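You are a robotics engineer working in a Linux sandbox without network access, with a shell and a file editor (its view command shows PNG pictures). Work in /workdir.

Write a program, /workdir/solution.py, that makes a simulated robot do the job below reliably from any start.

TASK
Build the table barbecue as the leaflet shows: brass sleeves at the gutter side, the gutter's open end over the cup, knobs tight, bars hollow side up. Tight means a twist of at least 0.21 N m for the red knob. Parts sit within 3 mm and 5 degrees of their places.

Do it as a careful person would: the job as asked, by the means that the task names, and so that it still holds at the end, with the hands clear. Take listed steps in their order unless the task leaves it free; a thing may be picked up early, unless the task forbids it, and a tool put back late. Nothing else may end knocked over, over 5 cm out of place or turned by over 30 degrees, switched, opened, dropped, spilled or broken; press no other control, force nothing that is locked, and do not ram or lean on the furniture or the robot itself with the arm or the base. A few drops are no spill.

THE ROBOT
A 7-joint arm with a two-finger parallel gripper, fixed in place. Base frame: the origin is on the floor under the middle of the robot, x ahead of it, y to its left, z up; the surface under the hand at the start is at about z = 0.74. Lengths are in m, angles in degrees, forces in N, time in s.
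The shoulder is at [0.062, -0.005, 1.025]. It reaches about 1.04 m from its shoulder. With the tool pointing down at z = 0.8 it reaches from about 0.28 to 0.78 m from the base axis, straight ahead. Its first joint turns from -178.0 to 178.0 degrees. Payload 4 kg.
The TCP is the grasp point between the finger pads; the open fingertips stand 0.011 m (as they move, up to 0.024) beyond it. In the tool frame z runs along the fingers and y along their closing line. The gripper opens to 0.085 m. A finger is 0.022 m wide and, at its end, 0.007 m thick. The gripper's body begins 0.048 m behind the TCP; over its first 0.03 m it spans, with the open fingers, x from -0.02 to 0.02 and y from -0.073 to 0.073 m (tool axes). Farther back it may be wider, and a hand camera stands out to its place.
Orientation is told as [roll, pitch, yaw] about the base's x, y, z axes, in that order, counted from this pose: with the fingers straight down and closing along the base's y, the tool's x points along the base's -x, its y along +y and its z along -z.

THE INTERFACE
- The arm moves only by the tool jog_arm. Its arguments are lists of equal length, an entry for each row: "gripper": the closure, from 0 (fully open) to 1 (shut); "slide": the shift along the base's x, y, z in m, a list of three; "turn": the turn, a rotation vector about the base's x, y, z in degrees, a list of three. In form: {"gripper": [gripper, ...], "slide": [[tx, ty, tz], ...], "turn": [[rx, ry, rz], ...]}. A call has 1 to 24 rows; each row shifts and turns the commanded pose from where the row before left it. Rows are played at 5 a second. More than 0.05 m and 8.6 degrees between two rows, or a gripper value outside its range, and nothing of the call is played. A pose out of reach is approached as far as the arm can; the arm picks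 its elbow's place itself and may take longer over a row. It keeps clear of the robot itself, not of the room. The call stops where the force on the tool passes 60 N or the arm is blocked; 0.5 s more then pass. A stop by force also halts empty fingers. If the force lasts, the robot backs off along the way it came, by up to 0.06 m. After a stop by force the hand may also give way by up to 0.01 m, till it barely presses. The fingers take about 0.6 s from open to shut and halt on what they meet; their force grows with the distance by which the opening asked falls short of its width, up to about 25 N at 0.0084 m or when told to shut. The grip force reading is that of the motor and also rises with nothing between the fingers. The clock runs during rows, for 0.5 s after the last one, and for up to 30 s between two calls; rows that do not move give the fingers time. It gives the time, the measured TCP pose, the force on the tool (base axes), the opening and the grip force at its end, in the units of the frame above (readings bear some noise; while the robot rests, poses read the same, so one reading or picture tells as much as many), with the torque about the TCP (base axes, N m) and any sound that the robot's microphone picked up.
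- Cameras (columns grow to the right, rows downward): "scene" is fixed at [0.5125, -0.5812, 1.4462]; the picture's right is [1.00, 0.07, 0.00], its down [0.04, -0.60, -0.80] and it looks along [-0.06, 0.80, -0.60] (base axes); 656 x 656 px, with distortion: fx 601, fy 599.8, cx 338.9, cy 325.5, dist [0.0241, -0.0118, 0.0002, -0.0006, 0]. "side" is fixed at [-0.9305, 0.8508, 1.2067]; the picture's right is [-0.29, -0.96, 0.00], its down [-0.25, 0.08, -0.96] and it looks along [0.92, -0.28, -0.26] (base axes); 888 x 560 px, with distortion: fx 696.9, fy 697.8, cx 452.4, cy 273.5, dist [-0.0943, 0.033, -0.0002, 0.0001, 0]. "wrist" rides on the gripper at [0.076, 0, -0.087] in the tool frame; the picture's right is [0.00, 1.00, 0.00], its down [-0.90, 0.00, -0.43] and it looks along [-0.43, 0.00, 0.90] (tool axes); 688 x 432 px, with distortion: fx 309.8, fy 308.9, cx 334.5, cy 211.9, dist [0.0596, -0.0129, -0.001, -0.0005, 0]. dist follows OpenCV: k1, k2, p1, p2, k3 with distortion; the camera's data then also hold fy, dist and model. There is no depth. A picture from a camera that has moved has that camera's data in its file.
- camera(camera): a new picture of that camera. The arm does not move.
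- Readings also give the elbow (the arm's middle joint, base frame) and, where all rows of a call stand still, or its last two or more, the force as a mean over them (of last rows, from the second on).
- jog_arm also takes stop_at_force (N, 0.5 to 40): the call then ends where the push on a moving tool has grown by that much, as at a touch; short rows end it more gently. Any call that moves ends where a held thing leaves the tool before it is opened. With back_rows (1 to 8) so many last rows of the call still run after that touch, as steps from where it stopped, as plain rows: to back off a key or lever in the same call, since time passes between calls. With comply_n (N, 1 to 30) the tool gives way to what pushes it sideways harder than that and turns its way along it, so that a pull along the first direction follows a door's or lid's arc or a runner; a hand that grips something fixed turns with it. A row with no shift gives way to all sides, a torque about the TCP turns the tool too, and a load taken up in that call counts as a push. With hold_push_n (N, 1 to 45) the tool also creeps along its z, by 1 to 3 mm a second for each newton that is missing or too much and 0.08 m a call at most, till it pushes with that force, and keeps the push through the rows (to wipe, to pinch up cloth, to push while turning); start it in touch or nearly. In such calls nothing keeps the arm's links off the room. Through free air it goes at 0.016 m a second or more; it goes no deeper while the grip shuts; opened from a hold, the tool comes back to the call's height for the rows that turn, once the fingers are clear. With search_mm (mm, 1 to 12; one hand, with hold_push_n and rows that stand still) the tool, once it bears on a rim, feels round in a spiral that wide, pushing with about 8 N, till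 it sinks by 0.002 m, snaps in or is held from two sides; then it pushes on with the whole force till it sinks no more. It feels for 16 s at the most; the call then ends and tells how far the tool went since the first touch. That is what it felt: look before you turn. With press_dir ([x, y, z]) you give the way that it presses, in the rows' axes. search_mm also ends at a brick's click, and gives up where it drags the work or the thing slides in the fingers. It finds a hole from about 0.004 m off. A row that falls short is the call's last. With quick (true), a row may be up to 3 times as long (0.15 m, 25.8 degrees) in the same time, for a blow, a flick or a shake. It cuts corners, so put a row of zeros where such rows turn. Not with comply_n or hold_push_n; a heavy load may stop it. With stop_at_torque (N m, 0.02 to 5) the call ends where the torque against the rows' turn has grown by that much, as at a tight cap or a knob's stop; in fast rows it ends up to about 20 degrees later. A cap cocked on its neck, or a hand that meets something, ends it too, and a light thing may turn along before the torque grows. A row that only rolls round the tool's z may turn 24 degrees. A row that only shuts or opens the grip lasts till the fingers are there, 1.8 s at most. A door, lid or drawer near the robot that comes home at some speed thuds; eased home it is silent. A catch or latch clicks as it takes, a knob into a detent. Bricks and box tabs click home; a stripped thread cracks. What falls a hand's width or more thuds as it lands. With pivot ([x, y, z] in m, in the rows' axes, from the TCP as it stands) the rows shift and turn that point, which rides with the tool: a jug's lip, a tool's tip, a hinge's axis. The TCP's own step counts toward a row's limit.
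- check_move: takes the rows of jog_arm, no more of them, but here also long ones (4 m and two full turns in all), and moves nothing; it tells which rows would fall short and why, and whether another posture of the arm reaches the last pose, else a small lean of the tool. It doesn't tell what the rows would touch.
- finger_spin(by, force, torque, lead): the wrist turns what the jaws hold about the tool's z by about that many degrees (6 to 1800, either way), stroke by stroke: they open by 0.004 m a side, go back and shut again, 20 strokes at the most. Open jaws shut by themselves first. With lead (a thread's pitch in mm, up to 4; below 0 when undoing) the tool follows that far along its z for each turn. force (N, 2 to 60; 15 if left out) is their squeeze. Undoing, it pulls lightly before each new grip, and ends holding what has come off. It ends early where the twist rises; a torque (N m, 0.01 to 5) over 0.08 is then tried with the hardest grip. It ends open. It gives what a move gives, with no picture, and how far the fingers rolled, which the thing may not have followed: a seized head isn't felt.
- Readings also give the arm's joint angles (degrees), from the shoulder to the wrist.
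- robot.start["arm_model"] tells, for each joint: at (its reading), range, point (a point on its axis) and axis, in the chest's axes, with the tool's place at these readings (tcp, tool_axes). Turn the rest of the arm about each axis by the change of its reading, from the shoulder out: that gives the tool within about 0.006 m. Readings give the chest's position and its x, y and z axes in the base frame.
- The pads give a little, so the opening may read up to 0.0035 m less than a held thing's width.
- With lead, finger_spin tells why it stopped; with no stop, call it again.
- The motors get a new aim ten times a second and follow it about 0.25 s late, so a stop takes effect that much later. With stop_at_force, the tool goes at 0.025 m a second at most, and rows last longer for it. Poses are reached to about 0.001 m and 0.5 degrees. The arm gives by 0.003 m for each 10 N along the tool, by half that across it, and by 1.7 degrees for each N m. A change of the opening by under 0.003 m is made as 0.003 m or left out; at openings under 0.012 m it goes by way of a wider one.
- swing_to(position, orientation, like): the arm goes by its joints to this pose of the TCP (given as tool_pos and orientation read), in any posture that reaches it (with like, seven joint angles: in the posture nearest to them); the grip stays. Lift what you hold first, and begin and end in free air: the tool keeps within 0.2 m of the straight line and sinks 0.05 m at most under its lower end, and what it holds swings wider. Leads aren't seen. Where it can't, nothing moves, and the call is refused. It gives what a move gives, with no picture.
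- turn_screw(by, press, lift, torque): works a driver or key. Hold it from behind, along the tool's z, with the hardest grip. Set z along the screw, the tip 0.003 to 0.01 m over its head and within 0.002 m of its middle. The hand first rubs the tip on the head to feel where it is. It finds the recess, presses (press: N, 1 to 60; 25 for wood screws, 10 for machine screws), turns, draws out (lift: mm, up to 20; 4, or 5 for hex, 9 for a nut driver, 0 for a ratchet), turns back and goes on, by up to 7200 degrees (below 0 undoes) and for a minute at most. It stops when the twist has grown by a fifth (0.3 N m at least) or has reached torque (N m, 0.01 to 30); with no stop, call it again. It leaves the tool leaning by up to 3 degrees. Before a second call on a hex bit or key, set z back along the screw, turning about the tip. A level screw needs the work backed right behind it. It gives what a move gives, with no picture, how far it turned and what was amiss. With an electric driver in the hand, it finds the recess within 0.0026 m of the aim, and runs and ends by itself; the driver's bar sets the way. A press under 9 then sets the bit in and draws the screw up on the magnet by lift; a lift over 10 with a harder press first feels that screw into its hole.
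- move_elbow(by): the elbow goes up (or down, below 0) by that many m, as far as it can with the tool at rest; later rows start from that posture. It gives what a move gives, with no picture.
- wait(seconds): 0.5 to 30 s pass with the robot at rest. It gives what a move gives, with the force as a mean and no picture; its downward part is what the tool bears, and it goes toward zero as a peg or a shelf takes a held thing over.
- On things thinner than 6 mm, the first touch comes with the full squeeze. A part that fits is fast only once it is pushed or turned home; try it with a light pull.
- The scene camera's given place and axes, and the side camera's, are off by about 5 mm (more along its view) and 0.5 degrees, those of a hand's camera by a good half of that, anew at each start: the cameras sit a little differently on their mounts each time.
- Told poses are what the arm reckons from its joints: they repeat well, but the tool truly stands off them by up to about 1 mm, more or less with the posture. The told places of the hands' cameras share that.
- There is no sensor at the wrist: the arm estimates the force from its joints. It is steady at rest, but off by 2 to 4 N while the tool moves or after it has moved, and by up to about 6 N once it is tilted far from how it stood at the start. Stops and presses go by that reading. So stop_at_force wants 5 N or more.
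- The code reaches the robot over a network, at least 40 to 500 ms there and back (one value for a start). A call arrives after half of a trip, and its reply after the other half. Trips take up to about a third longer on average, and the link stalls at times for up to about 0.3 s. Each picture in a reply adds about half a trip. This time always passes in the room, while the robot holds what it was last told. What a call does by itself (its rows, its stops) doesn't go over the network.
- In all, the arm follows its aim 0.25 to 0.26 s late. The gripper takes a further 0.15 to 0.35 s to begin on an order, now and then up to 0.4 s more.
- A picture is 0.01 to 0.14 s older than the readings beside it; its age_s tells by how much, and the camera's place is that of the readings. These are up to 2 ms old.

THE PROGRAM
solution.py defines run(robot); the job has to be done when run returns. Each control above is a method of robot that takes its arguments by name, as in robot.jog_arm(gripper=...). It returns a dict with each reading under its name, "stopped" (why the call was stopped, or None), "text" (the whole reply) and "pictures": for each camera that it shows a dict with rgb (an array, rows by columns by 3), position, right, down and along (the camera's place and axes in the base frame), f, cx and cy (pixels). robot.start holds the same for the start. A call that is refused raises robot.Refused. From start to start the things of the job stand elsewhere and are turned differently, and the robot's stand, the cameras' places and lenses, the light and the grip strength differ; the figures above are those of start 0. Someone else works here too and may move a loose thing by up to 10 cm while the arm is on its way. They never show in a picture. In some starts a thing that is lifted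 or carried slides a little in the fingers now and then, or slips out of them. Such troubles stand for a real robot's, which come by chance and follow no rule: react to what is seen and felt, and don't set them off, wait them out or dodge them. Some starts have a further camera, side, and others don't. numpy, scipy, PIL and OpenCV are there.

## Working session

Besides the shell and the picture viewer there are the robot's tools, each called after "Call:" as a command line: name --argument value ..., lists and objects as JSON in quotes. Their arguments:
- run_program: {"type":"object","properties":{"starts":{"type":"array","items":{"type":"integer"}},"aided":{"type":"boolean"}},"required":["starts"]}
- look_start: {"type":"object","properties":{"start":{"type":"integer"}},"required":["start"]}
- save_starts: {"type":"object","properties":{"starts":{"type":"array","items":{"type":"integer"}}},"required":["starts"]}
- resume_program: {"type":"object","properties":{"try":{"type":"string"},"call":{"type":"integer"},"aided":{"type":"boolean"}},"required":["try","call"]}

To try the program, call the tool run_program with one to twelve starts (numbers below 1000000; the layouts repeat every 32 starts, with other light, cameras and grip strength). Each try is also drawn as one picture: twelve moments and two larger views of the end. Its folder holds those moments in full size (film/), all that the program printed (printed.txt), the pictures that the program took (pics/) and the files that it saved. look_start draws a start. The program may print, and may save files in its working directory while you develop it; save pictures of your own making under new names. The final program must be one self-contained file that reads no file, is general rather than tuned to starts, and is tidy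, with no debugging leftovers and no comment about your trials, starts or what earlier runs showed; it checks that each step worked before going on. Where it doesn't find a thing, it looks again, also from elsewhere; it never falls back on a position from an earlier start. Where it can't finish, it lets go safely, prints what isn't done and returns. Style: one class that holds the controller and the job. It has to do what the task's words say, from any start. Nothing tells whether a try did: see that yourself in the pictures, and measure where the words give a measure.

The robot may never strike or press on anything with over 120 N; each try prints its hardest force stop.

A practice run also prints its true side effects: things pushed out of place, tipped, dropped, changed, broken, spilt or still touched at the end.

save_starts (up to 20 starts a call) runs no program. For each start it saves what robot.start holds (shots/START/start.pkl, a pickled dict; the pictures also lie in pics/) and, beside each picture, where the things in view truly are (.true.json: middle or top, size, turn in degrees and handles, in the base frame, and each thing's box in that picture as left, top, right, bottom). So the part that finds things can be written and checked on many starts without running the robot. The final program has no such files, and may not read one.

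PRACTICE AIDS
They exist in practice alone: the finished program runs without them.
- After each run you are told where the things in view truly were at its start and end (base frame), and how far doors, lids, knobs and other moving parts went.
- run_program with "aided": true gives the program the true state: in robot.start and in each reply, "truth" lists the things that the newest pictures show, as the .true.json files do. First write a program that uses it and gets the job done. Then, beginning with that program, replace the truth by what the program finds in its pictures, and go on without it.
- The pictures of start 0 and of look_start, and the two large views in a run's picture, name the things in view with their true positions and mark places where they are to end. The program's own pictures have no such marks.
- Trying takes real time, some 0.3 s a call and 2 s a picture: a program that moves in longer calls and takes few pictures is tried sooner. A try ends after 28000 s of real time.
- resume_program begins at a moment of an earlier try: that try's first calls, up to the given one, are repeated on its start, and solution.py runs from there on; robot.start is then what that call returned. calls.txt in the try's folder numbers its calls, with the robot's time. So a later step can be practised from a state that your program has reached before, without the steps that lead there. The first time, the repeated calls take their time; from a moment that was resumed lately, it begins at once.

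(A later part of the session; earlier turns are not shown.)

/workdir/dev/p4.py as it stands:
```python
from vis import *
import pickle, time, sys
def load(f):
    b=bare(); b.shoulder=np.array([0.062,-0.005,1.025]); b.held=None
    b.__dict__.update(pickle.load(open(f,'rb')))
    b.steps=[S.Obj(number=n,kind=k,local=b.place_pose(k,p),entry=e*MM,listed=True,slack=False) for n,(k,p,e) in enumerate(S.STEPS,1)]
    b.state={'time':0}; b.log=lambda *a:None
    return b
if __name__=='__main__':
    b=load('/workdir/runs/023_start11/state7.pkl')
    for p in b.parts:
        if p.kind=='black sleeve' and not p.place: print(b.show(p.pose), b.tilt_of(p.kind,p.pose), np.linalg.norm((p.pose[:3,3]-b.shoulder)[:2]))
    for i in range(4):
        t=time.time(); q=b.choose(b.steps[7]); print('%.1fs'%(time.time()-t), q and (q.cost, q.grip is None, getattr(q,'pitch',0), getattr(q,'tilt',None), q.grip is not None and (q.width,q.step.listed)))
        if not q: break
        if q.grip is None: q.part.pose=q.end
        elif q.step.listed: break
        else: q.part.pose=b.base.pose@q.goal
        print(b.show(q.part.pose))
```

```bash
cd /workdir; cat src/60_plan.py
```

```text
    # ------------------------------------------------------------------ planning

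    @staticmethod
    def grip_width(kind):
        return KINDS[kind].size[1] * MM

    def grip_pose(self, kind, pitch, cant=0.0):
        """The tool in a part's frame: the camera towards +x, the fingers pitched that way and canted about x."""
        width = self.grip_width(kind)
        height = max(KINDS[kind].tips * MM, (width / 2 + 0.0115) * abs(math.sin(cant)) + 1.5 * MM)
        height += 0.011 * math.sin(pitch)
        tips = self.pose([(self.shapes[kind].high[2] - height) / 2 * math.tan(pitch), 0, height],
                         turn=Rot.from_euler('x', cant).as_matrix())
        return tips @ self.hand_pose([0, 0, 0], math.pi, (0, -pitch, 0)) @ self.pose([0, 0, -self.tip_length(width)])

    def turnings(self, kind, T):
        """The poses at which a part looks as it does at T."""
        yaws = np.arange(0, 360, 15) if KINDS[kind].round else (0,) if kind == 'gutter' else (0, 180)
        return [T @ self.pose(yaw=yaw * DEG) for yaw in yaws]

    def strain(self, T, rise):
        """How awkward a tool pose, and the one that lies rise (m) over it, are for the arm; inf out of reach."""
        stretches = [self.stretch(T), self.stretch(self.shifted(T, rise * UP))]
        turn = abs(self.wrist_turn(T))
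        if min(stretches) < STRETCH[0] or max(stretches) > STRETCH[1] or turn > WRIST_TURN:
            return math.inf
        inward = -T[:2, 2] @ (T[:2, 3] - self.shoulder[:2]) / np.linalg.norm(T[:2, 3] - self.shoulder[:2])
        if inward > 0.12 + max(0, 0.55 - max(stretches)) * 2.5:
            return math.inf
        return (max(0, max(stretches) - 0.69) / 0.03 + max(0, 0.32 - min(stretches)) / 0.06
                + 0.2 * (turn / WRIST_TURN) ** 2 + max(0, turn - 120 * DEG)
                + 0.6 * max(0, 1 - self.wrist_bend(T) / 0.35))

    def crowding(self, hand, T, things):
        """A cost for how near the hand at T comes to things; inf where it touches one, or the table."""
        if self.clearance(hand, T, []) < MM or self.clearance(hand, T, [self.leaflet], table=False) < 0.015:
            return math.inf
        room = self.clearance(hand, T, things, table=False)
        return max(0, 1 - room / 0.008) ** 2 if room > 0 else math.inf

    def best_hold(self, poses, grip, rise, things, opening):
        """Of poses of a part, the one that the hand can best hold with a grip: (cost, pose)."""
        hand, best = self.hand_shape(opening), (math.inf, None)
        for cost, T in sorted(((self.strain(T @ grip, rise), T) for T in poses), key=lambda entry: entry[0]):
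            if cost >= best[0]:
                break
            best = min(best, (cost + self.crowding(hand, T @ grip, things), T), key=lambda entry: entry[0])
        return best

    def stroke(self, foot, grip, things):
        """The best clockwise stroke of the hand about an upright knob: its cost, first yaw and length (rad)."""
        hand, step = self.hand_shape(KNOB_ROOM), 10 * DEG
        yaws = self.bearing(foot) + np.arange(13, -14, -1) * step
        tools = [self.pose(foot, yaw) @ grip for yaw in yaws]
        free = [self.strain(T, 0.015) < 1.0 and self.crowding(hand, T, things) < math.inf for T in tools]
        options = [((18 - n) / 9 + abs(k + n / 2 - 13) / 50, yaws[k], n * step)
                   for n in range(5, 19) for k in range(len(yaws) - n) if all(free[k:k + n + 1])]
        return min(options, default=(math.inf, 0.0, 0.0))

    def place_pose(self, kind, place):
        """A place of the leaflet, in the base's frame."""
        turn = Rot.from_euler('yz', [-BAR_SLOPE, math.pi / 2]) if kind == 'bar' else Rot.identity()
        return self.pose(np.array(place) * MM, turn=turn.as_matrix())

    def rolled(self, kind, T, roll):
        """A pose, tipped about its front lower edge by roll (rad) so that its top comes towards the gutter's side."""
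        turn = Rot.from_rotvec(roll * self.base.pose[:3, 0]).as_matrix() @ T[:3, :3]
        return self.pose(T[:3, 3] + self.grip_width(kind) / 2 * math.sin(roll) * UP, turn=turn)

    def best_release(self, step, grip, things):
        """The best pose in which to bring a part to a step's place with a grip: (cost, pose, roll)."""
        place = self.base.pose @ step.local
        if step.kind == 'knob' and step.listed:
            cost, yaw, _ = self.stroke(place[:3, 3] + THREAD_LENGTH * UP, grip, things)
            return cost, self.pose(place[:3, 3], yaw), 0.0
        best = (math.inf, None, 0.0)
        for roll in np.arange(MOST_ROLL.get(step.kind, 0) * step.listed + 1) * DEG:
            if roll / (3 * DEG) < best[0]:
                poses = [self.rolled(step.kind, T, roll) for T in self.turnings(step.kind, place)]
                cost, goal = self.best_hold(poses, grip, step.entry + 0.008, things, self.grip_width(step.kind) + 0.006)
                best = min(best, (cost + roll / (3 * DEG), goal, roll), key=lambda entry: entry[0])
        return best

    def plan(self, part, step):
        """The best way to take a part and to bring it to a step's place with one grip, or None.

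        Only a part that is merely put down elsewhere may be gripped at a cant.
        """
        kind, things, width = part.kind, self.things(but=part), self.grip_width(part.kind)
        cants = (0,) if step.listed or KINDS[kind].round else (0, 8, -8, 15, -15, 22, -22, 28, -28)
        grips = [(abs(pitch - KINDS[kind].pitch) / 40 + abs(cant) / 8, pitch, cant, way)
                 for pitch in range(0, 46, 5) for cant in cants for way in ((0, 180) if kind == 'gutter' else (0,))]
        best = Obj(cost=math.inf)
        for cost, pitch, cant, way in sorted(grips):
            grip = self.pose(yaw=way * DEG) @ self.grip_pose(kind, pitch * DEG, cant * DEG)
            taking, source = self.best_hold(self.turnings(kind, part.pose), grip, 0.03, things, width + 0.008)
            if cost + taking < best.cost:
                placing, goal, roll = self.best_release(step, grip, things)
                if cost + taking + placing < best.cost:
                    best = Obj(cost=cost + taking + placing, part=part, step=step, grip=grip, width=width,
                               pitch=pitch,  # dev
                               cant=cant, roll=roll, way_round=np.linalg.inv(part.pose) @ source,
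                               goal=np.linalg.inv(self.base.pose) @ goal)
        return best if best.cost < math.inf else None

    def free_spots(self, part):
        """Steps that would put a part on a free piece of the table within easy reach, the nearest first."""
        kind, things = part.kind, self.things(but=part)
        frame = np.linalg.inv(self.base.pose) @ self.table.pose
        spots = [frame @ self.pose([x, y, 0], yaw * DEG)
                 for x in np.arange(-0.5, 0.51, 0.025) for y in np.arange(-0.3, 0.11, 0.025)
                 for yaw in ((0,) if KINDS[kind].round else range(0, 360 if kind == 'gutter' else 180, 30))]

        def effort(local):
            at = (self.base.pose @ local)[:3, 3]
            return 3 * abs(np.linalg.norm((at - self.shoulder)[:2]) - 0.52) + np.linalg.norm(at - part.pose[:3, 3])

        for local in sorted(spots, key=effort):
            T = self.base.pose @ local
            if (self.on_table(self.apply(T, self.shapes[kind].skin), 0.025).all()
                    and self.clearance(self.shapes[kind], T, things, table=False) > 0.019):
                yield Obj(kind=kind, local=local, entry=0.002, listed=False)

    @staticmethod
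    def ready(part, T, planner):
        """Whether a planner would find a plan if a part lay at pose T."""
        lying, part.pose = part.pose, T
        plan = planner()
        part.pose = lying
        return plan is not None

    def plan_halfway(self, part, step):
        """A plan that puts a part down where it can be gripped better for a step, or None."""
        for _, spot in zip(range(30), self.free_spots(part)):
            plan = self.plan(part, spot)
            if plan and self.ready(part, self.base.pose @ spot.local, lambda: self.plan(part, step)):
                return plan
        return None

    def righting_grip(self, kind, tilts, side, lean, endwise):
        """The tool in a round part's frame, with the fingertips just clear of the table at two tilts, and its width.

        At the last tilt the hand is pitched by lean (degrees); side (1 or -1) tells which way round it is.
        A part on its side can also be taken endwise.
        """
        shape, rests = self.shapes[kind], [self.resting(kind, tilt) for tilt in tilts]
        if endwise:
            width, middle = (shape.high - shape.low)[2], self.apply(rests[0], (shape.high + shape.low) / 2)
            tips = np.linalg.inv(rests[0]) @ self.hand_pose(middle, -side * math.pi / 2, (side * lean * DEG, 0, 0))
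        else:
            width, pitch = self.grip_width(kind), (tilts[-1] + side * lean) * DEG
            tips = self.hand_pose(WAISTS[kind] * MM * UP, math.pi * (side > 0), (0, -pitch, 0))
        for rest in rests * 4:
            corner = rest @ tips
            tips = self.shifted(tips, (0.003 + 0.011 * abs(corner[2, 0]) - corner[2, 3]) * rest[2, :3])
        return tips @ self.pose([0, 0, -self.tip_length(width)]), width

    def plan_righting(self, part, relay=True):
        """A plan that turns a toppled round part up by 90 degrees at most, or lays it ready for that; or None."""
        kind, things, lying = part.kind, self.things(but=part), part.pose
        tilt = self.tilt_of(kind, lying)
        turn = min(tilt, 90)
        sources = self.turnings(kind, lying) if tilt == 180 else [lying]
        if 'sleeve' in kind:
            sources.append(self.end_for_end(kind, lying))
        ways = [(tilt - turn, side, lean, False) for side in (1, -1) for lean in range(-35, 56, 10)
                if -35 <= lean - side * turn <= 55]
        ways += [(tilt, side, lean, endwise) for side in (1, -1) for lean in (0, 20, 40, 55)
                 for endwise in {False, tilt == 90} if relay]
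        plans = []
        for new, side, lean, endwise in ways:
            grip, width = self.righting_grip(kind, (tilt, new), side, lean, endwise)
            cost, source = self.best_hold(sources, grip, 0.03, things, width + 0.008)
            cost += max(abs(lean), abs(lean - side * (tilt - new))) / 200 + 0.2 * endwise
            if cost < (math.inf if relay else 0.75):
                plans.append(Obj(cost=cost + 0.9 * (new == tilt), part=part, grip=grip, width=width, cant=0, roll=0.0,
                                 pitch=lean,  # dev
                                 tilt=new, way_round=np.linalg.inv(lying) @ source))
        for plan in sorted(plans, key=lambda plan: plan.cost):
            for _, plan.step in zip(range(25), self.free_spots(part)):
                at = (self.base.pose @ plan.step.local)[:3, 3]
                yaws = self.bearing(at) + np.array([-105, -90, 90, 105] if plan.tilt % 180 else range(0, 360, 15)) * DEG
                goals = [self.pose(at, yaw) @ self.resting(kind, plan.tilt) for yaw in yaws]
                cost, goal = self.best_hold(goals, plan.grip, 0.03, things, plan.width + 0.006)
                if cost < 0.8 and (plan.tilt != tilt
                                   or self.ready(part, goal, lambda: self.plan_righting(part, relay=False))):
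                    plan.goal = plan.step.local = np.linalg.inv(self.base.pose) @ goal
                    return plan
        return None

    def plan_rolling(self, part):
        """A plan that sets a toppled long part on its edge, so far towards upright that it falls that way; or None."""
        kind, things, tilt = part.kind, self.things(but=part), self.tilt_of(part.kind, part.pose)
        if (kind, tilt) not in SIDE_GRIPS:
            return None
        rest, (width, height) = self.resting(kind, tilt), np.array(SIDE_GRIPS[kind, tilt]) * MM
        on_edge = self.nudge([0, 0, 0, -EDGE_ROLL, 0, 0]) @ rest
        spots = [spot for spot in itertools.islice(self.free_spots(part), 60)
                 if self.stretch(self.hand_pose((self.base.pose @ spot.local)[:3, 3], 0)) < STRETCH[1]]
        for pitch, way in itertools.product(np.arange(0, 46, 15) * DEG, (0, math.pi)):
            tips = self.hand_pose([0, 0, height + 0.008 * math.sin(pitch)], math.pi, (0, -pitch, 0))
            grip = np.linalg.inv(rest) @ self.pose(yaw=way) @ tips @ self.pose([0, 0, -self.tip_length(width)])
            if self.best_hold([part.pose], grip, 0.03, things, width + 0.008)[0] == math.inf:
                continue
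            lowest = min(self.apply(on_edge @ grip, self.hand_shape(width + 0.006).skin)[:, 2].min(),
                         self.apply(on_edge, self.shapes[kind].skin)[:, 2].min() + 0.002)
            goals = [(T @ self.shifted(on_edge, (0.0012 - lowest) * UP), spot)
                     for spot in spots for T in self.turnings(kind, self.base.pose @ spot.local)]
            for goal, spot in sorted(goals, key=lambda entry: abs(self.stretch(entry[0] @ grip) - 0.55)):
                if (self.best_hold([goal], grip, 0.03, things, width + 0.006)[0] < 0.8
                        and self.crowding(self.hand_shape(width + 0.024), self.drawn_out(goal @ grip), things) < 0.5):
                    spot.local = np.linalg.inv(self.base.pose) @ goal
                    return Obj(part=part, step=spot, grip=grip, width=width, cant=0, roll=0.0,
                               pitch=round(pitch / DEG), cost=0.0,  # dev
                               way_round=np.eye(4), goal=spot.local)
        return None

    def drawn_out(self, T):
        """Where the canted hand ends that has let a part go on its edge at tool pose T."""
        return self.shifted(T, 0.012 * math.sin(EDGE_ROLL) * UP - 0.025 * T[:3, 2] * (1, 1, 0))

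    def plan_push(self, part, frame, line, end):
        """A plan that leads one pad of the open hand along a line (m, in a level frame), pushing towards y; or None.

        The hand is canted, so that the other finger stays high. The part is to come to rest at the pose end.
        """
        hand, things, plans = self.hand_shape(FULL_OPENING), self.things(but=part), []
        for cant, side, pitch in itertools.product((25, 40), (1, -1), (0, 20, -20, 40, -40)):
            tip = (self.pose(turn=Rot.from_euler('x', cant * DEG).as_matrix())
                   @ self.hand_pose([0, 0, 0], math.pi * (side < 0), (0, pitch * DEG, 0))
                   @ self.pose([0, side * FULL_OPENING / 2, -self.tip_length(FULL_OPENING)]))
            lowest = 0.002 - self.apply(tip, hand.skin)[:, 2].min()
            tools = [frame @ self.pose([x, y, max(z, lowest)]) @ tip for x, y, z in line]
            cost = max(self.strain(T, 0.03) for T in tools) + (cant + abs(pitch)) / 50
            cost += 200 * max(lowest - line[0][2], 0)
            if cost < math.inf and self.clearance(hand, tools[0], [part], table=False) > MM:
                cost += max(self.crowding(hand, T, things) for T in tools)
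                plans.append(Obj(cost=cost, part=part, grip=None, tools=np.linalg.inv(part.pose) @ tools, end=end))
        return min((plan for plan in plans if plan.cost < 4), key=lambda plan: plan.cost, default=None)

    def plan_shove(self, part, step):
        """A plan that shoves a hemmed-in part along the table to where the hand can deal with it, or None."""
        kind, shape, things = part.kind, self.shapes[part.kind], self.things(but=part)
        any_way = KINDS[kind].round and self.tilt_of(kind, part.pose) % 180 == 0
        room, plans = min(self.clearance(shape, part.pose, things, table=False), 0.002) - 0.002, []
        for yaw in range(90, 450, 30 if any_way else 180):
            frame = self.footing(kind, part.pose) @ self.pose(yaw=yaw * DEG)
            back = self.apply(np.linalg.inv(frame) @ part.pose, shape.skin)[:, 1].min()
            for way in np.arange(1, 18) * 0.01:
                end = self.shifted(part.pose, way * frame[:3, 1])
                if (self.clearance(shape, end, things, table=False) < room
                        or not self.on_table(self.apply(end, shape.skin)).all() or not self.on_table(end[:3, 3], 0.04)):
                    break
                if round(way / 0.01) % 4 == 1 and way > 0.02:
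                    marks = *np.linspace(-0.006, way, 2 + round(way / 0.02)), way - 0.004
                    line = [(0, back + y, 0.006 if KINDS[kind].round else 0.009) for y in marks]
                    plans += filter(None, [self.plan_push(part, frame, line, end)])
        plans.sort(key=lambda plan: plan.cost + 5 * np.linalg.norm((plan.end - part.pose)[:3, 3]))
        return first(plan for plan in plans[:12] if self.ready(part, plan.end, lambda: self.plan_for([part], step)))

    def plan_for(self, parts, step):
        """The plan that brings one of some parts nearer to a step. Fallen parts come first; one grip beats two."""
        def cost(plan):
            return plan.cost + 3 * np.linalg.norm((self.base.pose @ step.local - plan.part.pose)[:3, 3])

        righting = self.plan_righting if KINDS[step.kind].round else self.plan_rolling
        plan = first(righting(part) for part in parts if self.tilt_of(part.kind, part.pose))
        upright = [part for part in parts if not self.tilt_of(part.kind, part.pose)]
        for group in ([part for part in upright if not self.rests_on_table(part)], upright):
            plan = plan or min(filter(None, (self.plan(part, step) for part in group)), key=cost, default=None)
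            plan = plan or first(self.plan_halfway(part, step) for part in group)
        return plan

    def choose(self, step):
        """The next plan for a step, or None."""
        loose = [part for part in self.parts if part.kind == step.kind and part.place is None]
        return (self.plan_for(loose, step)
                or first(self.plan_shove(part, step) for part in loose if self.rests_on_table(part)))
```

```bash
cd /workdir; cat src/70_handle.py src/80_knobs.py
```

```text
    # ------------------------------------------------------------------ taking and placing

    def recheck(self, part, view, slack, slide=0.0):
        """Fits a part anew where it was last seen. True if it is still there."""
        others = self.things(but=part)
        standing = KINDS[part.kind].round and not self.tilt_of(part.kind, part.pose) and not self.held
        fit = self.fit_lying(part.kind, part.pose, [view], others, slack, (8, 5, 3, 2, 1.5), slide)
        ends = self.ends_match(part.kind, fit.pose, [view], others) if slide and not KINDS[part.kind].round else 0.0
        self.log('  recheck', fit.share, fit.seen, self.show(fit.pose, part.pose), ends)  # dev
        if fit.share < (0.48 if standing else 0.36) or fit.seen < 40 or ends < -4:
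            return False
        part.pose = fit.pose
        return True

    def holding(self):
        return self.held is not None and abs(self.width - self.held.width) < 0.005

    def take(self, plan):
        """Grips a part as planned and lifts it. True if it is in the hand."""
        part, width = plan.part, plan.width

        def tool_for(rise):
            return self.shifted(part.pose @ plan.way_round @ plan.grip, rise * UP)

        self.closure = 0.0
        if not (self.travel(self.within_reach(tool_for(0.11))) and self.recheck(part, self.look(), 0.004, 0.012)):
            return False
        self.closure = 1 - (width + 0.008) / FULL_OPENING
        rise = (self.apply(part.pose, self.shapes[part.kind].skin)[:, 2].max() + 0.007
                - self.apply(tool_for(0), self.hand_shape(width).skin)[:, 2].min())
        if self.move(tool_for(rise), pace=0.025) or not self.recheck(part, self.look(), 0.002):
            return False
        self.settle(tool_for(rise), 0.6 * MM)
        gap = self.lower(tool_for(0), 0.003 if plan.cant else 0.0)
        self.log('  down', gap / MM, self.show(self.tool, tool_for(0)), self.state['force'])  # dev
        if gap > 0.003:
            return False
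        self.set_opening(width - 0.012)
        self.log('  shut', self.width / MM, self.state['gripper_force'], self.state['force'])  # dev
        part.pose = part.pose @ plan.way_round
        grip = np.linalg.inv(plan.grip)
        self.held = Obj(part=part, grip=grip, width=width, pushed=False, lost_at=None)
        if not self.holding():
            return False
        if KINDS[part.kind].round:
            self.recheck(part, self.look(), 0.002)
        grip[::2, 3] = (np.linalg.inv(self.tool) @ part.pose)[::2, 3]
        if self.rests_on_table(part):
            stop = self.rise(0.02, pace=0.01)
        else:
            stop = self.rise(0.04, pace=0.012, stop_at_force=14)
        self.log('  lifted', stop, self.width / MM, self.state['force'], self.state['ft_torque'])  # dev
        return not stop and self.holding()

    def push(self, plan):
        """Pushes a part as planned. Returns the pose at which it should now be."""
        part, self.closure = plan.part, 0.0
        over = self.within_reach(self.shifted(part.pose @ plan.tools[0], 0.09 * UP))
        if not (self.travel(over) and self.recheck(part, self.look(), 0.004)):
            return part.pose
        tools = part.pose @ plan.tools
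        near = self.shifted(tools[0], 0.03 * UP)
        pushed = not self.move(near, pace=0.025) and self.settle(near, 0.6 * MM) and self.lower(tools[0], 0.0) < 0.003
        if pushed:
            offset = (self.aim - self.tool)[:3, 3] * (1, 1, 0) + (self.aim - tools[0])[2, 3] * UP
            self.move(*[self.shifted(T, offset) for T in tools[1:]], pace=0.004, stop_at_force=12)
            self.log('NOTE pushed', self.state['stopped'], self.show(self.tool, tools[-1]), self.state['force'])  # dev
        self.rise(0.06, pace=0.015)
        return plan.end if pushed else part.pose

    def lower(self, goal, past):
        """Goes straight down till the tool is past (m) under a goal, or bears. Returns its height over the goal."""
        for _ in range(4):
            height = self.tool[2, 3]
            if height - goal[2, 3] < 0.5 * MM - past:
                break
            stop = self.move(self.shifted(self.aim, (goal[2, 3] - past - height) * UP), pace=0.003, stop_at_force=8)
            if not stop or self.tool[2, 3] > height - 0.7 * MM or self.tool[2, 3] < goal[2, 3] + MM:
                break
        return self.tool[2, 3] - goal[2, 3]

    def see_held(self, view):
        """Checks how the part sits in the hand, and follows a slide. False if it is gone."""
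        if not self.holding():
            return False
        kind, T = self.held.part.kind, view.tool @ self.held.grip
        sunk = 0.001 * np.array([0.1, 0.5, 4, 5, 5, 0] if KINDS[kind].round else [2, 0.4, 2, 5, 40, 4])
        reaches = (10, 6, 4, 3, 2)
        fit = max((self.fit_part(kind, self.shifted(T, -drop * UP), [view], sunk, (), reaches, 0.008)
                   for drop in (0, 0.004, 0.008)), key=lambda fit: fit.share)
        if KINDS[kind].round and self.held.pushed:
            pushed = self.fit_part(kind, fit.pose, [view], [0.002, 0.001, 0.002, 0.05, 0.1, 0], (), reaches)
            fit = pushed if pushed.share > fit.share + 0.12 else fit
        before, after = (self.project(view, self.apply(P, fit.local)) for P in (T, fit.pose))
        moved = np.linalg.norm(after - before, axis=1).mean() if fit.seen else 0.0
        self.log('  held', fit.share, fit.seen, self.show(fit.pose, T), 'px', moved, '' if KINDS[kind].round else self.ends_match(kind, fit.pose, [view]))  # dev
        if fit.share > 0.35 and (self.held.pushed or (fit.pose - T)[2, 3] < 0.0025):
            seen = fit.pose if moved > 2.5 else self.shifted(T, min((fit.pose - T)[2, 3], 0.0) * UP)
            self.held.grip = np.linalg.inv(view.tool) @ seen
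        return True

    def see_base(self, views, known):
        """The base's pose as it shows from here; None if it is not near its known one."""
        others = [part for part in self.parts if not (self.held and part is self.held.part)]
        if self.held:
            others.append(Obj(kind=self.held.part.kind, pose=views[-1].tool @ self.held.grip))
        free = [0.001, 0.001, 0.0005, 0.0005, 0.0005, 0.001]
        fit = self.fit(self.shapes['base'], known, views, free, others, (6, 4, 3, 2))
        self.log('  base', fit.share, fit.seen, self.show(fit.pose))  # dev
        return fit.pose if fit.share > 0.28 or fit.seen < 100 else None

    def tool_at(self, plan, base, rise):
        """The tool pose that has the held part rise (m) over its planned goal."""
        return self.shifted(base @ plan.goal, rise * UP) @ np.linalg.inv(self.held.grip)

    def bring(self, plan):
        """Carries the held part to just over its place. Returns the base's pose as seen there, or None."""
        step, base = plan.step, self.base.pose
        over = self.within_reach(self.tool_at(plan, base, step.entry + 0.02))
        arrived = self.travel(over)
        if arrived and step.kind == 'knob' and step.listed and self.state['joint angles'][5] < 0:
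            self.straighten()
            arrived = self.travel(over)
        if not arrived:
            return None
        for rise, tolerance in ((0.008, 1.0), (0.004, 0.3 * MM)):
            view = self.look()
            if not self.see_held(view):
                return None
            base = self.see_base([view], self.grounded(base)) if step.listed else base
            if base is None:
                self.log('NOTE bring no base')  # dev
                return None
            if not self.settle(self.tool_at(plan, base, step.entry + rise), tolerance, stop_at_force=15):
                self.log('NOTE bring', self.state['stopped'])  # dev
                return None
        self.log('  over', self.show(self.tool @ self.held.grip, base @ plan.goal), self.state['force'])  # dev
        return self.grounded(base)

    def bear(self, **options):
        """Lets the held part sink till it bears; with search_mm it feels round for its post."""
        self.play([self.aim] * 3, hold_push_n=8, press_dir=[0, 0, -1], **options)
        self.log('  felt' if options else '  borne', self.state['force'], self.state['stopped'], [t for t in self.state['text'].split('\n') if 'went' in t])  # dev
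        self.aim = self.tool.copy()

    def set_in(self, plan, base):
        """Sets the held part down from over its place. True if it went in."""
        step, rest, past = plan.step, 0.0, 0.0025
        if step.kind == 'knob' and step.listed:
            rest, past = THREAD_LENGTH - 0.0008, 0.0017
        elif step.kind == 'rail' and plan.roll > 5 * DEG:
            # A tipped rail would bind farther down the posts; let go here, it rights itself and slides down.
            tip = plan.roll
            rest, past = step.entry - ((9.3 * math.cos(tip) - 7.6) / math.sin(tip) + 9 * math.sin(tip)) * MM, 0.0

        def gap():
            self.log('  set', (self.tool - self.tool_at(plan, base, rest))[2, 3] / MM, self.show(self.tool @ self.held.grip, base @ plan.goal), self.state['force'], self.state['stopped'])  # dev
            return (self.tool - self.tool_at(plan, base, rest))[2, 3]

        self.lower(self.tool_at(plan, base, rest), past)
        self.held.pushed = gap() > 0.0018 and step.listed
        if not (self.held.pushed and self.see_held(self.look())):
            return self.holding()
        self.bear()
        if step.kind in ON_POSTS and gap() > max(0.0018, step.entry - rest - 0.006):
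            self.bear(search_mm=3.5)
        if gap() > 0.006:
            self.lower(self.tool_at(plan, base, rest), past)
            if gap() > 0.0028:
                self.bear()
        return self.holding() and gap() < 0.0028

    def put(self, plan):
        """Brings the held part to its place and sets it in. True if it went in."""
        for _ in range(3):
            base = self.bring(plan)
            if base is None:
                return False
            if self.set_in(plan, base):
                return True
            if not self.holding():
                return False
            self.move(self.tool_at(plan, base, plan.step.entry + 0.012), pace=0.01)
        return False

    def put_aside(self):
        """Puts the held part down on a free piece of the table. True if it stands there."""
        part, grip = self.held.part, np.linalg.inv(self.held.grip)
        for _, spot in zip(range(60), self.free_spots(part)):
            cost, goal, _ = self.best_release(spot, grip, self.things(but=part))
            if cost < math.inf:
                part.pose = goal
                return self.put(Obj(step=spot, roll=0.0, goal=np.linalg.inv(self.base.pose) @ goal))
        return False

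    def let_go(self, spare=0.006):
        """Opens a little, and draws the hand up and away."""
        if self.held:
            self.set_opening(min(max(self.width, self.held.width) + spare, FULL_OPENING))
        self.held = None
        self.rise(0.035, pace=0.015)
        self.closure = 0.0
        self.rise(0.065)

    def let_fall(self):
        """Lets go of a part that stands on its edge, drawing the lower finger out level from under it."""
        end = self.drawn_out(self.aim)
        for spare in np.arange(1, 7) * 0.004:
            self.rise(0.002 * math.sin(EDGE_ROLL))
            self.set_opening(self.held.width + spare)
        self.held = None
        self.move(end, pace=0.005)
        self.let_go()
        self.straighten()

    def misfit(self, part, local, views):
        """How far a part is from a pose of the base's frame, as a share of what is allowed; inf if it does not show."""
        base, others = self.see_base(views, self.base.pose), self.things(but=part)
        if base is None:
            return math.inf
        want = base @ local
        fit = self.fit_part(part.kind, want, views, [0.002, 0.002, 0.001, 0.02, 0.01, 0.01], others, slide=0.01)
        self.log('  placed', fit.share, fit.seen, self.show(fit.pose, want), '' if KINDS[part.kind].round else self.ends_match(part.kind, fit.pose, views, others))  # dev
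        if fit.share < 0.42 or fit.seen < 30:
            return math.inf
        part.pose = fit.pose
        if part.kind == 'gutter' and self.angle_between(self.gutter_way(fit.pose, views, others), fit.pose) > 90:
            part.pose = fit.pose @ self.pose(yaw=math.pi)
        return max(np.linalg.norm((part.pose - want)[:3, 3]) / (3 * MM), self.angle_between(part.pose, want) / 5)

    def inspect(self, part, local):
        """Like misfit; where one picture leaves doubt, it looks from three sides."""
        part.pose = self.base.pose @ local
        misfit = self.misfit(part, local, [self.look()])
        if misfit > 0.6:
            part.pose = self.base.pose @ local
            views = self.views_of(part.pose[:3, 3])
            self.follow_base(views)
            misfit = self.misfit(part, local, views)
        return misfit

    # ------------------------------------------------------------------ knobs

    def turn_about(self, foot, angle, sink=0.0):
        """Turns the hand clockwise about the upright through a point, sinking by sink (m); the grip moves first.

        Returns how far (rad) it came.
        """
        n, start = max(1, math.ceil(abs(angle) / (8.4 * DEG))), self.tool
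        about = self.pose(foot + (self.aim - self.tool)[:3, 3])
        local = np.linalg.inv(about) @ self.aim
        stop = self.play([about @ self.pose(-t * sink * UP, -t * angle) @ local for t in np.arange(n + 1) / n])
        return angle + wrap(self.yaw_of(start @ np.linalg.inv(self.tool)) - angle) if stop else angle

    def start_thread(self, plan):
        """Gives the held knob its first stroke. Returns how far (rad) it has yet to go."""
        seat = (self.base.pose @ plan.goal)[:3, 3]
        _, _, length = self.stroke(seat + THREAD_LENGTH * UP, plan.grip, self.things(but=plan.part))
        length = self.turn_about((self.tool @ self.held.grip)[:3, 3], length, THREAD_LEAD * length + 0.5 * MM)
        self.log('  first stroke', length / DEG, self.show(self.tool @ self.held.grip, self.base.pose @ plan.step.local), self.state['force'], self.state['stopped'])  # dev
        return THREAD_LENGTH / THREAD_LEAD - length

    def see_knob(self, part, seat):
        """Fits a knob on its post, with its height over the seat; None if it does not show."""
        view, free, others = self.look(), [0.001, 0.001, 0.002, 0.005, 0.005], self.things(but=part)
        fit = max((self.fit_part('knob', self.pose(seat + z * UP), [view], free, others) for z in (0, 0.004, 0.008)),
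                  key=lambda fit: fit.share)
        fit.height = fit.pose[2, 3] - seat[2]
        self.log('  knob', fit.share, self.show(fit.pose, self.pose(seat)), 'ridge %.1f' % (fit.ridge % RIDGE / DEG))  # dev
        return fit if fit.share > 0.33 else None

    def try_knob(self, seat, squeeze, ridges):
        """Turns the fingers over some of a knob's ridges, then on in steps. Returns the twist and the grip force."""
        self.closure = 1 - squeeze / FULL_OPENING
        self.turn_about(seat, ridges * RIDGE)
        twists, forces = [], []
        for _ in range(7):
            self.turn_about(seat, RIDGE / 5)
            twists.append(self.state['ft_torque'][2])
            forces.append(self.state['gripper_force'])
        self.set_opening(KNOB_ROOM)
        self.log('    twist', '%.2f' % (max(twists) - self.state['ft_torque'][2]), self.state['ft_torque'][2], np.round(twists, 2), squeeze / MM, np.round(forces), np.round(self.state['joint angles']))  # dev
        return max(twists) - self.state['ft_torque'][2], np.mean(forces)

    def tighten(self, part, step, left):
        """Screws a started knob home by about left (rad). True if it stays still under a twist over the one asked.

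        The squeeze is kept moderate, so that the fingers ride over the ridges before the thread takes harm.
        """
        things, seat = self.things(but=part), (self.base.pose @ step.local)[:3, 3]
        seat[:2] = (seat[:2] + part.pose[:2, 3]) / 2
        grips = [self.grip_pose('knob', pitch * DEG) for pitch in range(0, 46, 5)]
        (cost, start, room), grip = min(((self.stroke(seat, grip, things), grip) for grip in grips),
                                        key=lambda entry: entry[0][0])

        def foot():
            return seat + max(left, 0) * THREAD_LEAD * UP

        self.straighten()
        self.closure = 1 - KNOB_ROOM / FULL_OPENING
        if cost == math.inf or not self.travel(self.within_reach(self.pose(foot() + 0.025 * UP, start) @ grip)):
            return False
        squeeze, force, ridge, twists = 0.0215, KNOB_GRIP, None, []
        for _ in range(2 * int(left / room) + 24):
            self.settle(self.pose(foot(), start) @ grip, 0.8 * MM)
            if left > 0:
                angle = min(room, left + RIDGE)
                self.closure = 1 - squeeze / FULL_OPENING
                left -= self.turn_about(foot(), angle, THREAD_LEAD * min(angle, left))
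                self.log('    stroke %.0f w %.1f' % (angle / DEG, self.width / MM), self.show(self.tool @ np.linalg.inv(grip), self.pose(foot())), self.state['force'], self.state['ft_torque'], '%.0f' % (left / DEG), self.state['stopped'])  # dev
                force += 0.3 * (self.state['gripper_force'] - force)
            else:
                seen = self.see_knob(part, seat)
                if seen is None or seen.height > 0.007:
                    return False
                if seen.height > 0.003:
                    left, ridge = (seen.height - MM) / THREAD_LEAD, None
                    continue
                if ridge is None or abs(wrap((seen.ridge - ridge) * 12)) > 12 * 4 * DEG:
                    twists = []
                elif len(twists) > 1 and np.mean(twists) > 1.25 * TIGHT or len(twists) > 4:
                    return np.mean(twists) > TIGHT
                ridge, lost = seen.ridge, (start - seen.ridge) % RIDGE
                self.turn_about(seat, lost)
                wanted = KNOB_GRIP + 2.5 * max(len(twists) - 1, 0)
                squeeze = max(squeeze + 0.18 * MM * (force - wanted), 0.016)
                twist, force = self.try_knob(seat, squeeze, 2 if room - lost > 3.4 * RIDGE else 1)
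                twists.append(twist)
            self.closure = 1 - KNOB_ROOM / FULL_OPENING
            self.turn_about(foot(), wrap(self.yaw_of(self.tool @ np.linalg.inv(grip)) - start + room / 2) - room / 2)
        return False
```

```bash
cd /workdir; cat src/90_job.py; cat dev/q2.py dev/q4.py; cat dev/x15.py
```

```text
    # ------------------------------------------------------------------ the job

    def install(self, step):
        """Does one step of the leaflet. True if its part is in place."""
        for tries in range(12):
            plan = self.choose(step)
            if plan is None:
                self.log('NO PLAN', step.kind)  # dev
                if tries > 2:
                    break
                self.look_again()
                continue
            part = plan.part
            self.straighten()
            if plan.grip is None:
                self.log('NOTE push', step.kind, plan.cost, self.show(part.pose), self.show(plan.end))  # dev
                self.search(part, self.push(plan), step)
                self.tell(part.kind)  # dev
                continue
            self.log('STEP', step.kind, self.show(plan.goal, np.eye(4)), 'pitch', plan.pitch, 'roll', round(plan.roll / DEG), 'cost', plan.cost, 'from', self.show(part.pose))  # dev
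            taken = self.take(plan)
            if taken and self.put(plan):
                if self.finish(plan, 0.85 if tries < 3 else 1.0):
                    return True
                continue
            self.log('FAILED', self.width / MM, self.state['stopped'], 'held at', self.held and self.show(self.tool @ self.held.grip))  # dev
            aside = taken and self.holding() and self.put_aside()
            last = part.pose
            if self.held:
                last = (self.tool if self.held.lost_at is None else self.held.lost_at) @ self.held.grip
            self.let_go()
            self.tell(part.kind)  # dev
            place = self.base.pose @ step.local
            if aside:
                self.follow_base(self.views_of(place[:3, 3]))
            elif self.search(part, last, step) and self.near(part.pose, place, 0.004, 181) and step.kind != 'knob':
                if self.inspect(part, step.local) < 0.85:
                    part.pose, part.place = self.base.pose @ step.local, step
                    return True
        return False

    def finish(self, plan, allowed):
        """Lets go of a part that went in, tightens a knob, and checks the outcome. True if the step is done."""
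        part, step = plan.part, plan.step
        if not step.listed:
            part.pose = self.base.pose @ step.local
            if self.rests_on_table(part):
                self.let_go()
            else:
                self.let_fall()
                self.search(part, self.grounded(part.pose), step)
            return False
        screwed = step.kind == 'knob'
        left = self.start_thread(plan) if screwed else 0.0
        self.let_go(0.006 + 0.04 * math.sin(plan.roll))
        misfit = self.inspect(part, self.shifted(step.local, left * THREAD_LEAD * UP))
        if screwed and misfit < 1.5:
            step.slack = not self.tighten(part, step, left)
            self.log('  tight', not step.slack)  # dev
            self.let_go()
            misfit = self.inspect(part, step.local)
        if misfit < allowed:
            part.pose, part.place = self.base.pose @ step.local, step
        elif misfit > 2:
            self.search(part, part.pose, step)
        if misfit >= allowed: self.log('NOTE misfit', misfit); self.tell(part.kind)  # dev
        return misfit < allowed

    def final_check(self):
        """Looks the barbecue over, and counts a part as loose again that has left its place."""
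        views = self.views_of(self.base.pose[:3, 3] + 0.06 * UP)
        self.follow_base(views)
        for part in [part for part in self.parts if part.place and part.kind in ('cup', 'gutter', 'bar')]:
            step = part.place
            if self.misfit(part, step.local, views) > 1:
                self.look_at((self.base.pose @ step.local)[:3, 3], 0.2)
                if self.inspect(part, step.local) > 1.2:
                    part.place = None
                    self.search(part, part.pose, step)
                    continue
            part.pose = self.base.pose @ step.local

    def open_steps(self):
        return [step for step in self.steps if not any(part.place is step for part in self.parts)]

    def build(self):
        """Does the leaflet's steps in their order, as far as it gets."""
        if not self.survey():
            return
        for _ in range(2):
            for step in self.open_steps():
                done = self.install(step)
                self.after(step, done)  # dev
                if not done:
                    return
            self.final_check()
            if not self.open_steps():
                return

    def withdraw(self):
        """Puts down what it holds, and takes the hand clear."""
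        if self.holding():
            self.put_aside()
        if self.held:
            self.let_go()
        self.closure = 0.0
        self.rise(max(TABLE + 0.28 - self.tool[2, 3], 0.0))

    def run(self):
        for stage in (self.build, self.withdraw):
            try:
                stage()
            except (self.robot.Refused, ValueError) as error:
                print('The work was broken off:', error)
        if self.base is None:
            print('Not done: the base of the barbecue was not found.')
        for step in self.open_steps() if self.base else []:
            print('Not done: step %d, the %s is not in its place.' % (step.number, step.kind))
        for step in self.steps:
            if step.slack:
                print('Not done: step %d, the knob could not be proved tight.' % step.number)
from p4 import *
import glob,os
def cases():
    out=[]
    for d in sorted(glob.glob('/workdir/runs/03[2-9]_start*')+glob.glob('/workdir/runs/04*_start*')):
        seen=[]
        for n in range(1,60):
            f='%s/ask%d.pkl'%(d,n)
            if not os.path.exists(f): break
            a=pickle.load(open(f,'rb')); st=pickle.load(open('%s/ask%d_state.pkl'%(d,n),'rb'))
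            if S.KINDS[a['kind']].round: continue
            B=np.linalg.inv(st['base'].pose)
            un=[t for t in a['truth'] if not any(p.kind==a['kind'] and np.linalg.norm(p.pose[:2,3]-t['centre'][:2])<0.012 and abs(p.pose[2,3]+.011-t['centre'][2])<.012 for p in st['parts'])]
            if not un: continue
            t=min(un,key=lambda t:np.linalg.norm(np.array(t['centre'][:2])-a['last'][:2,3]))
            key=(np.array(t['centre']),t['tilt'])
            if sum(np.linalg.norm(key[0]-k[0])<0.012 and abs(key[1]-k[1])<10 for k in seen)>=1: continue
            seen.append(key); out.append((d,n,t))
    return out
def get(d,n):
    b=load('%s/ask%d_state.pkl'%(d,n)); a=pickle.load(open('%s/ask%d.pkl'%(d,n),'rb'))
    views=[b.view_of(v,w) for v,w in zip(a['views'],a['widths'])]
    for v,r in zip(views,a['views']): v.raw=r['rgb']
    return b,a,views
def centre(b,kind,T): s=b.shapes[kind]; return b.apply(T,(s.low+s.high)/2)
if __name__=='__main__':
    C=cases(); pickle.dump(C,open('/tmp/cases.pkl','wb'))
    for i,(d,n,t) in enumerate(C):
        st=pickle.load(open('%s/ask%d_state.pkl'%(d,n),'rb')); a=pickle.load(open('%s/ask%d.pkl'%(d,n),'rb')); B=np.linalg.inv(st['base'].pose)
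        L=np.linalg.inv(S.Barbecue.pose(a['last'][:3,3],S.Barbecue.yaw_of(a['last'])))
        print(i,d[-11:],n,a['kind'],(S.Barbecue.apply(B,t['centre'])*1000).round(),'tilt',t['tilt'],'rel',(S.Barbecue.apply(L,t['centre'])*1000).round()[:2],'dyaw %.0f'%((t['yaw']-S.Barbecue.yaw_of(a['last'])/DEG+90)%180-90))
import pickle,glob,numpy as np,sys
C=pickle.load(open('/tmp/cases.pkl','rb'))
for i,(d,n,t) in enumerate(C):
    try: out=pickle.load(open('/tmp/q3_%d.pkl'%i,'rb'))
    except: continue
    out.sort(key=lambda o:-o['gain']); shown=[]; s=''
    for o in out:
        if any(abs(o['err']-p['err'])<2 and abs(o['roll']-p['roll'])<8 for p in shown): continue
        shown.append(o); s+=' | g%.0f s%.2f r%.0f air%.0f cl%.0f e%.0f ERR%.0f'%(o['gain'],o['share'],o['roll'],o['air'],o['clear'],o['ends'],o['err'])
        if len(shown)==3: break
    print(i,t['name'][-5:],t['tilt'],s)
import warnings; warnings.simplefilter("ignore")
class Dev(Barbecue):
    NAMES={'firebrick':'brick','fat cup':'cup','fat gutter':'gutter','notched rail':'rail','short brass sleeve':'brass sleeve','long black sleeve':'black sleeve','grill bar':'bar'}
    def truths(self):
        d={}
        for cam in ('scene','wrist'):
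            for t in self.robot.camera(camera=cam).get('truth') or []:
                d[t['name'],tuple(t['centre'])]=t
        return list(d.values())
    def tell(self,kind):
        if 'truth' not in self.robot.start: return
        B=np.linalg.inv(self.base.pose)
        self.log('NOTE truth',[(self.apply(B,t['centre'])/MM).round().astype(int).tolist()+[t['tilt']] for t in self.truths() if self.NAMES.get(t['name'],'knob')==kind and not any(p.kind==kind and np.linalg.norm(p.pose[:2,3]-t['centre'][:2])<0.003 and not t['tilt']>6 for p in self.parts)])
    def after(self,step,done):
        k=step.number-1
        self.log('DONE',k,done,np.round(self.state['joint angles'])); dump(self,'state%d.pkl'%k)
    def grade(self):
        if 'truth' not in self.robot.start or self.base is None: return
        import json
        T=self.truths(); json.dump(dict(truth=T,base=self.base.pose.tolist()),open('end.json','w'))

class Arm:
    """opens the fingers once on the way, over the base"""
    def __init__(s,robot): s.r=robot; s.b=None; s.armed=None
    def __getattr__(s,k): return getattr(s.r,k)
    def jog_arm(s,**a):
        b=s.b
        if s.armed is not None and b.held:
            p=np.array(b.state['tool_pos'])+np.cumsum(a['slide'],0); g=(b.tool@b.held.grip-b.tool)[:3,3]
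            L=b.apply(np.linalg.inv(b.base.pose),p+g)
            d=np.linalg.norm(L[:,:2]-s.goal,axis=1); k=np.nonzero(d<s.armed)[0]
            if len(k):
                k=max(int(k[0])-1,0); s.armed=None; n=min(k+4,24)
                z=[[0,0,0]]*4
                r=s.r.jog_arm(gripper=[b.closure]*k+[b.closure-0.22]*(n-k),slide=(a['slide']+z)[:n],turn=(a['turn']+z)[:n])
                r=dict(r); r['stopped']='the held thing left the tool (test)'; b.closure-=0.22
                return r
        return s.r.jog_arm(**a)
class Drop(Dev):
    n=0
    def bring(self,plan):
        st=plan.step
        if st.listed and st.number in self.todo:
            self.todo.discard(st.number); self.robot.goal=st.local[:2,3]
            self.robot.armed=self.rng.uniform(0.01,{'brick':.16,'gutter':.06,'rail':.17,'bar':.2}[st.kind]); self.log('NOTE drop within',self.robot.armed)
        r=super().bring(plan); self.robot.armed=None
        return r
    def find_askew(self,kind,last,place,views):
        import pickle
        self.n+=1; dump(self,'ask%d_state.pkl'%self.n); self.log('NOTE ask',self.n,self.show(last))
        T=[t for t in self.truths() if self.NAMES.get(t['name'])==kind] if 'truth' in self.robot.start else []
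        V=[dict(rgb=v.raw,**v.meta) for v in views]
        pickle.dump(dict(kind=kind,last=last,place=place,views=V,widths=[v.width for v in views],truth=T),open('ask%d.pkl'%self.n,'wb'))
        return super().find_askew(kind,last,place,views)
    def view_of(self,picture,width=None):
        v=super().view_of(picture,width); v.raw=np.array(picture['rgb']); v.meta={k:x for k,x in picture.items() if k!='rgb'}; return v
    def build(self):
        if not self.survey(): return
        self.rng=rng=np.random.default_rng(int(abs(self.base.pose[0,3])*1e6))
        self.todo=self.choose_drops(rng)
        for step in self.steps:
            if step.kind=='knob': continue
            if any(p.place is step for p in self.parts): continue
            done=self.install(step); self.after(step,done)
            if not done and step.kind in('rail','brass sleeve','black sleeve','bar'): return
    def choose_drops(self,rng): return set(rng.choice([1,2,4],1))|set(rng.choice([9,10],1))|set(rng.choice([15,16,17,18,19,20],3,replace=False))

def run(robot):
    a=Arm(robot); b=Drop(a); a.b=b
    try: b.run()
    except Exception:
        import traceback; b.log('NOTE CRASH',traceback.format_exc()); print(traceback.format_exc()[-600:])
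    b.grade()
```

```bash
cd /workdir; cat /tmp/bash_jobs.1000/df6e18210ff0/stdout | tail -40; cd dev; python q4.py; python q2.py
```

```text
0 brick tilt 0 17s;2 rail tilt 179 75s;4 brick tilt 18 24s;6 rail tilt 0 77s;8 bar tilt 18 90s;10 rail tilt 41 67s;12 rail tilt 176 70s;14 rail tilt 180 50s;16 rail tilt 0 56s;18 brick tilt 8 21s;20 bar tilt 0 88s;22 gutter tilt 16 60s;24 bar tilt 0 75s;26 bar tilt 4 90s;1 brick tilt 0 25s;3 rail tilt 180 56s;5 brick tilt 6 26s;7 bar tilt 5 94s;9 gutter tilt 0 57s;11 brick tilt 0 26s;15 gutter tilt 0 42s;17 brick tilt 0 17s;19 rail tilt 0 70s;21 bar tilt 4 82s;23 rail tilt 1 61s;25 bar tilt 0 82s;27 bar tilt 0 82s;0 brick 0  | g255 s0.74 r1 air0 cl-0 e11 ERR2 | g73 s0.45 r25 air-1 cl-1 e-9 ERR10 | g19 s0.39 r2 air-0 cl-1 e-22 ERR87
1 brick 0  | g681 s0.89 r1 air2 cl-0 e47 ERR1
2  rail 179  | g686 s0.92 r-180 air-0 cl-0 e8 ERR1 | g558 s0.63 r1 air0 cl-0 e-98 ERR1 | g278 s0.47 r83 air3 cl3 e5 ERR7
3  rail 180  | g534 s0.88 r-180 air1 cl1 e18 ERR1 | g370 s0.59 r0 air1 cl1 e-92 ERR1 | g332 s0.68 r-166 air-3 cl-3 e10 ERR3
4 brick 18  | g-49 s0.26 r15 air19 cl-1 e21 ERR102 | g-126 s0.14 r-20 air-1 cl-8 e-20 ERR98 | g-139 s0.11 r-3 air6 cl2 e-14 ERR101
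5 brick 6  | g791 s0.92 r2 air1 cl-3 e37 ERR2
6  rail 0  | g733 s0.88 r0 air-0 cl0 e182 ERR1 | g523 s0.74 r0 air0 cl-0 e115 ERR41 | g484 s0.94 r-180 air1 cl-2 e26 ERR2
7 l bar 5  | g712 s0.59 r3 air-1 cl-1 e16 ERR3 | g617 s0.65 r-158 air-4 cl-1 e-26 ERR24 | g534 s0.62 r-154 air-4 cl-0 e-38 ERR31
8 l bar 18  | g918 s0.79 r-17 air-19 cl-5 e33 ERR1 | g532 s0.58 r-9 air-4 cl-4 e-3 ERR2 | g406 s0.56 r43 air-8 cl-6 e-20 ERR12
9 utter 0  | g782 s0.79 r-12 air-8 cl-13 e32 ERR6 | g743 s0.79 r-9 air-2 cl-4 e47 ERR1 | g664 s0.74 r-12 air-13 cl-15 e13 ERR12
10  rail 41  | g1088 s0.84 r40 air-0 cl-1 e209 ERR1 | g587 s0.53 r40 air7 cl-1 e-7 ERR8 | g430 s0.42 r-56 air3 cl-1 e-57 ERR5
11 brick 0  | g652 s0.99 r1 air-1 cl-1 e69 ERR1
12  rail 176  | g578 s0.85 r178 air-2 cl-4 e13 ERR0 | g436 s0.57 r-2 air-4 cl-4 e-103 ERR1 | g390 s0.54 r-0 air1 cl1 e-114 ERR5
14  rail 180  | g558 s0.90 r179 air0 cl0 e19 ERR1 | g411 s0.61 r-1 air0 cl0 e-85 ERR1 | g138 s0.47 r88 air-1 cl-2 e-5 ERR2
15 utter 0  | g566 s0.76 r3 air-4 cl-6 e21 ERR4 | g487 s0.70 r-5 air-9 cl-11 e13 ERR8 | g465 s0.66 r3 air-1 cl-5 e-14 ERR26
16  rail 0  | g753 s0.77 r2 air2 cl0 e149 ERR1 | g564 s0.81 r174 air2 cl-0 e18 ERR2 | g300 s0.52 r84 air1 cl-1 e9 ERR2
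17 brick 0  | g4 s0.36 r1 air-0 cl-1 e-21 ERR105
18 brick 8  | g773 s0.92 r-5 air2 cl-1 e63 ERR1
19  rail 0  | g735 s0.81 r1 air3 cl0 e177 ERR1 | g443 s0.76 r-179 air1 cl1 e12 ERR1 | g196 s0.47 r90 air2 cl1 e20 ERR3
20 l bar 0  | g249 s0.55 r9 air-8 cl-1 e-2 ERR155 | g93 s0.55 r1 air-17 cl-2 e-3 ERR157 | g72 s0.47 r-53 air-8 cl-2 e-7 ERR162
21 l bar 4  | g1539 s0.83 r-0 air0 cl0 e37 ERR1 | g549 s0.48 r-0 air-5 cl-2 e-14 ERR8 | g526 s0.53 r-47 air-8 cl-1 e-11 ERR11
22 utter 16  | g599 s0.65 r-14 air1 cl-1 e21 ERR1 | g430 s0.57 r0 air-11 cl-2 e-7 ERR11 | g340 s0.51 r5 air-6 cl-3 e-9 ERR9
23  rail 1  | g657 s0.74 r1 air7 cl0 e97 ERR0 | g486 s0.72 r-180 air0 cl-0 e14 ERR9 | g394 s0.55 r2 air13 cl4 e1 ERR6
24 l bar 0  | g542 s0.64 r-92 air-3 cl-4 e-36 ERR6 | g385 s0.49 r3 air-9 cl-4 e1 ERR16 | g378 s0.57 r104 air6 cl1 e-49 ERR19
25 l bar 0  | g999 s0.71 r0 air-1 cl-1 e8 ERR4 | g220 s0.43 r-172 air-1 cl-3 e-38 ERR58 | g204 s0.45 r103 air-4 cl-9 e-49 ERR27
26 l bar 4  | g1362 s0.68 r-11 air-3 cl-2 e-5 ERR1 | g1069 s0.57 r-12 air-4 cl-1 e-14 ERR5 | g781 s0.44 r25 air-7 cl-1 e-18 ERR14
27 l bar 0  | g-367 s0.13 r-99 air3 cl-1 e-33 ERR119 | g-369 s0.10 r97 air-2 cl-2 e-34 ERR63 | g-381 s0.07 r99 air-6 cl-8 e-51 ERR69
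0 032_start13 1 brick [ 224. -116.   11.] tilt 0 rel [58. 18.] dyaw -1
1 032_start13 2 brick [ 88. -17.  59.] tilt 0 rel [ 11. -15.] dyaw 5
2 032_start13 3 rail [112.  19.  56.] tilt 179 rel [-15. -35.] dyaw -4
3 032_start13 4 rail [ 325. -144.    8.] tilt 180 rel [  5. -10.] dyaw -6
4 032_start14 1 brick [ 139. -154.   41.] tilt 18 rel [-49. -82.] dyaw 86
5 032_start15 1 brick [ 63. -12.  50.] tilt 6 rel [-11.   3.] dyaw 4
6 032_start15 2 rail [ 51. -46.  55.] tilt 0 rel [ -8. -13.] dyaw 6
7 032_start15 3 bar [-122.  -40.   97.] tilt 5 rel [-4.  4.] dyaw -88
8 032_start15 4 bar [-164.   -6.   45.] tilt 18 rel [-1. 20.] dyaw -89
9 032_start17 1 gutter [ -28. -168.   10.] tilt 0 rel [ -7. -12.] dyaw -1
10 032_start17 2 rail [ 32. -89.  64.] tilt 41 rel [1. 4.] dyaw -5
11 032_start18 1 brick [19. 26. 40.] tilt 0 rel [-6.  9.] dyaw -3
12 032_start18 2 rail [130.  39.  52.] tilt 176 rel [ 17. -37.] dyaw -10
13 032_start18 3 rail [ 354. -153.    8.] tilt 180 rel [ -1. -18.] dyaw 1
14 032_start18 4 rail [ 378. -125.    8.] tilt 180 rel [ -0. -17.] dyaw -0
15 032_start19 1 gutter [ -62. -150.   10.] tilt 0 rel [-80.  33.] dyaw -1
16 032_start19 13 rail [120.  57.  56.] tilt 0 rel [1. 2.] dyaw -3
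17 032_start22 1 brick [220. -97.  11.] tilt 0 rel [76. 23.] dyaw 0
18 032_start22 2 brick [72. -3. 50.] tilt 8 rel [  9. -12.] dyaw 5
19 032_start22 3 rail [123. -33.  56.] tilt 0 rel [-23.   7.] dyaw -5
20 032_start22 4 bar [-220.  -56.   11.] tilt 0 rel [10. 82.] dyaw 80
21 032_start22 6 bar [-62.   6. 113.] tilt 4 rel [-0. 18.] dyaw -90
22 032_start27 1 gutter [  -0. -119.   64.] tilt 16 rel [-0. -3.] dyaw 2
23 032_start27 2 rail [114.  38.  56.] tilt 1 rel [  8. -23.] dyaw -3
24 032_start27 3 bar [-190. -111.   11.] tilt 0 rel [-4.  1.] dyaw 90
25 032_start27 4 bar [-208.  -30.   11.] tilt 0 rel [ 0. -3.] dyaw 78
26 032_start27 5 bar [-80. -10. 112.] tilt 4 rel [-3. 27.] dyaw -90
27 032_start27 6 bar [-189. -204.   11.] tilt 0 rel [-92.   3.] dyaw -6
```

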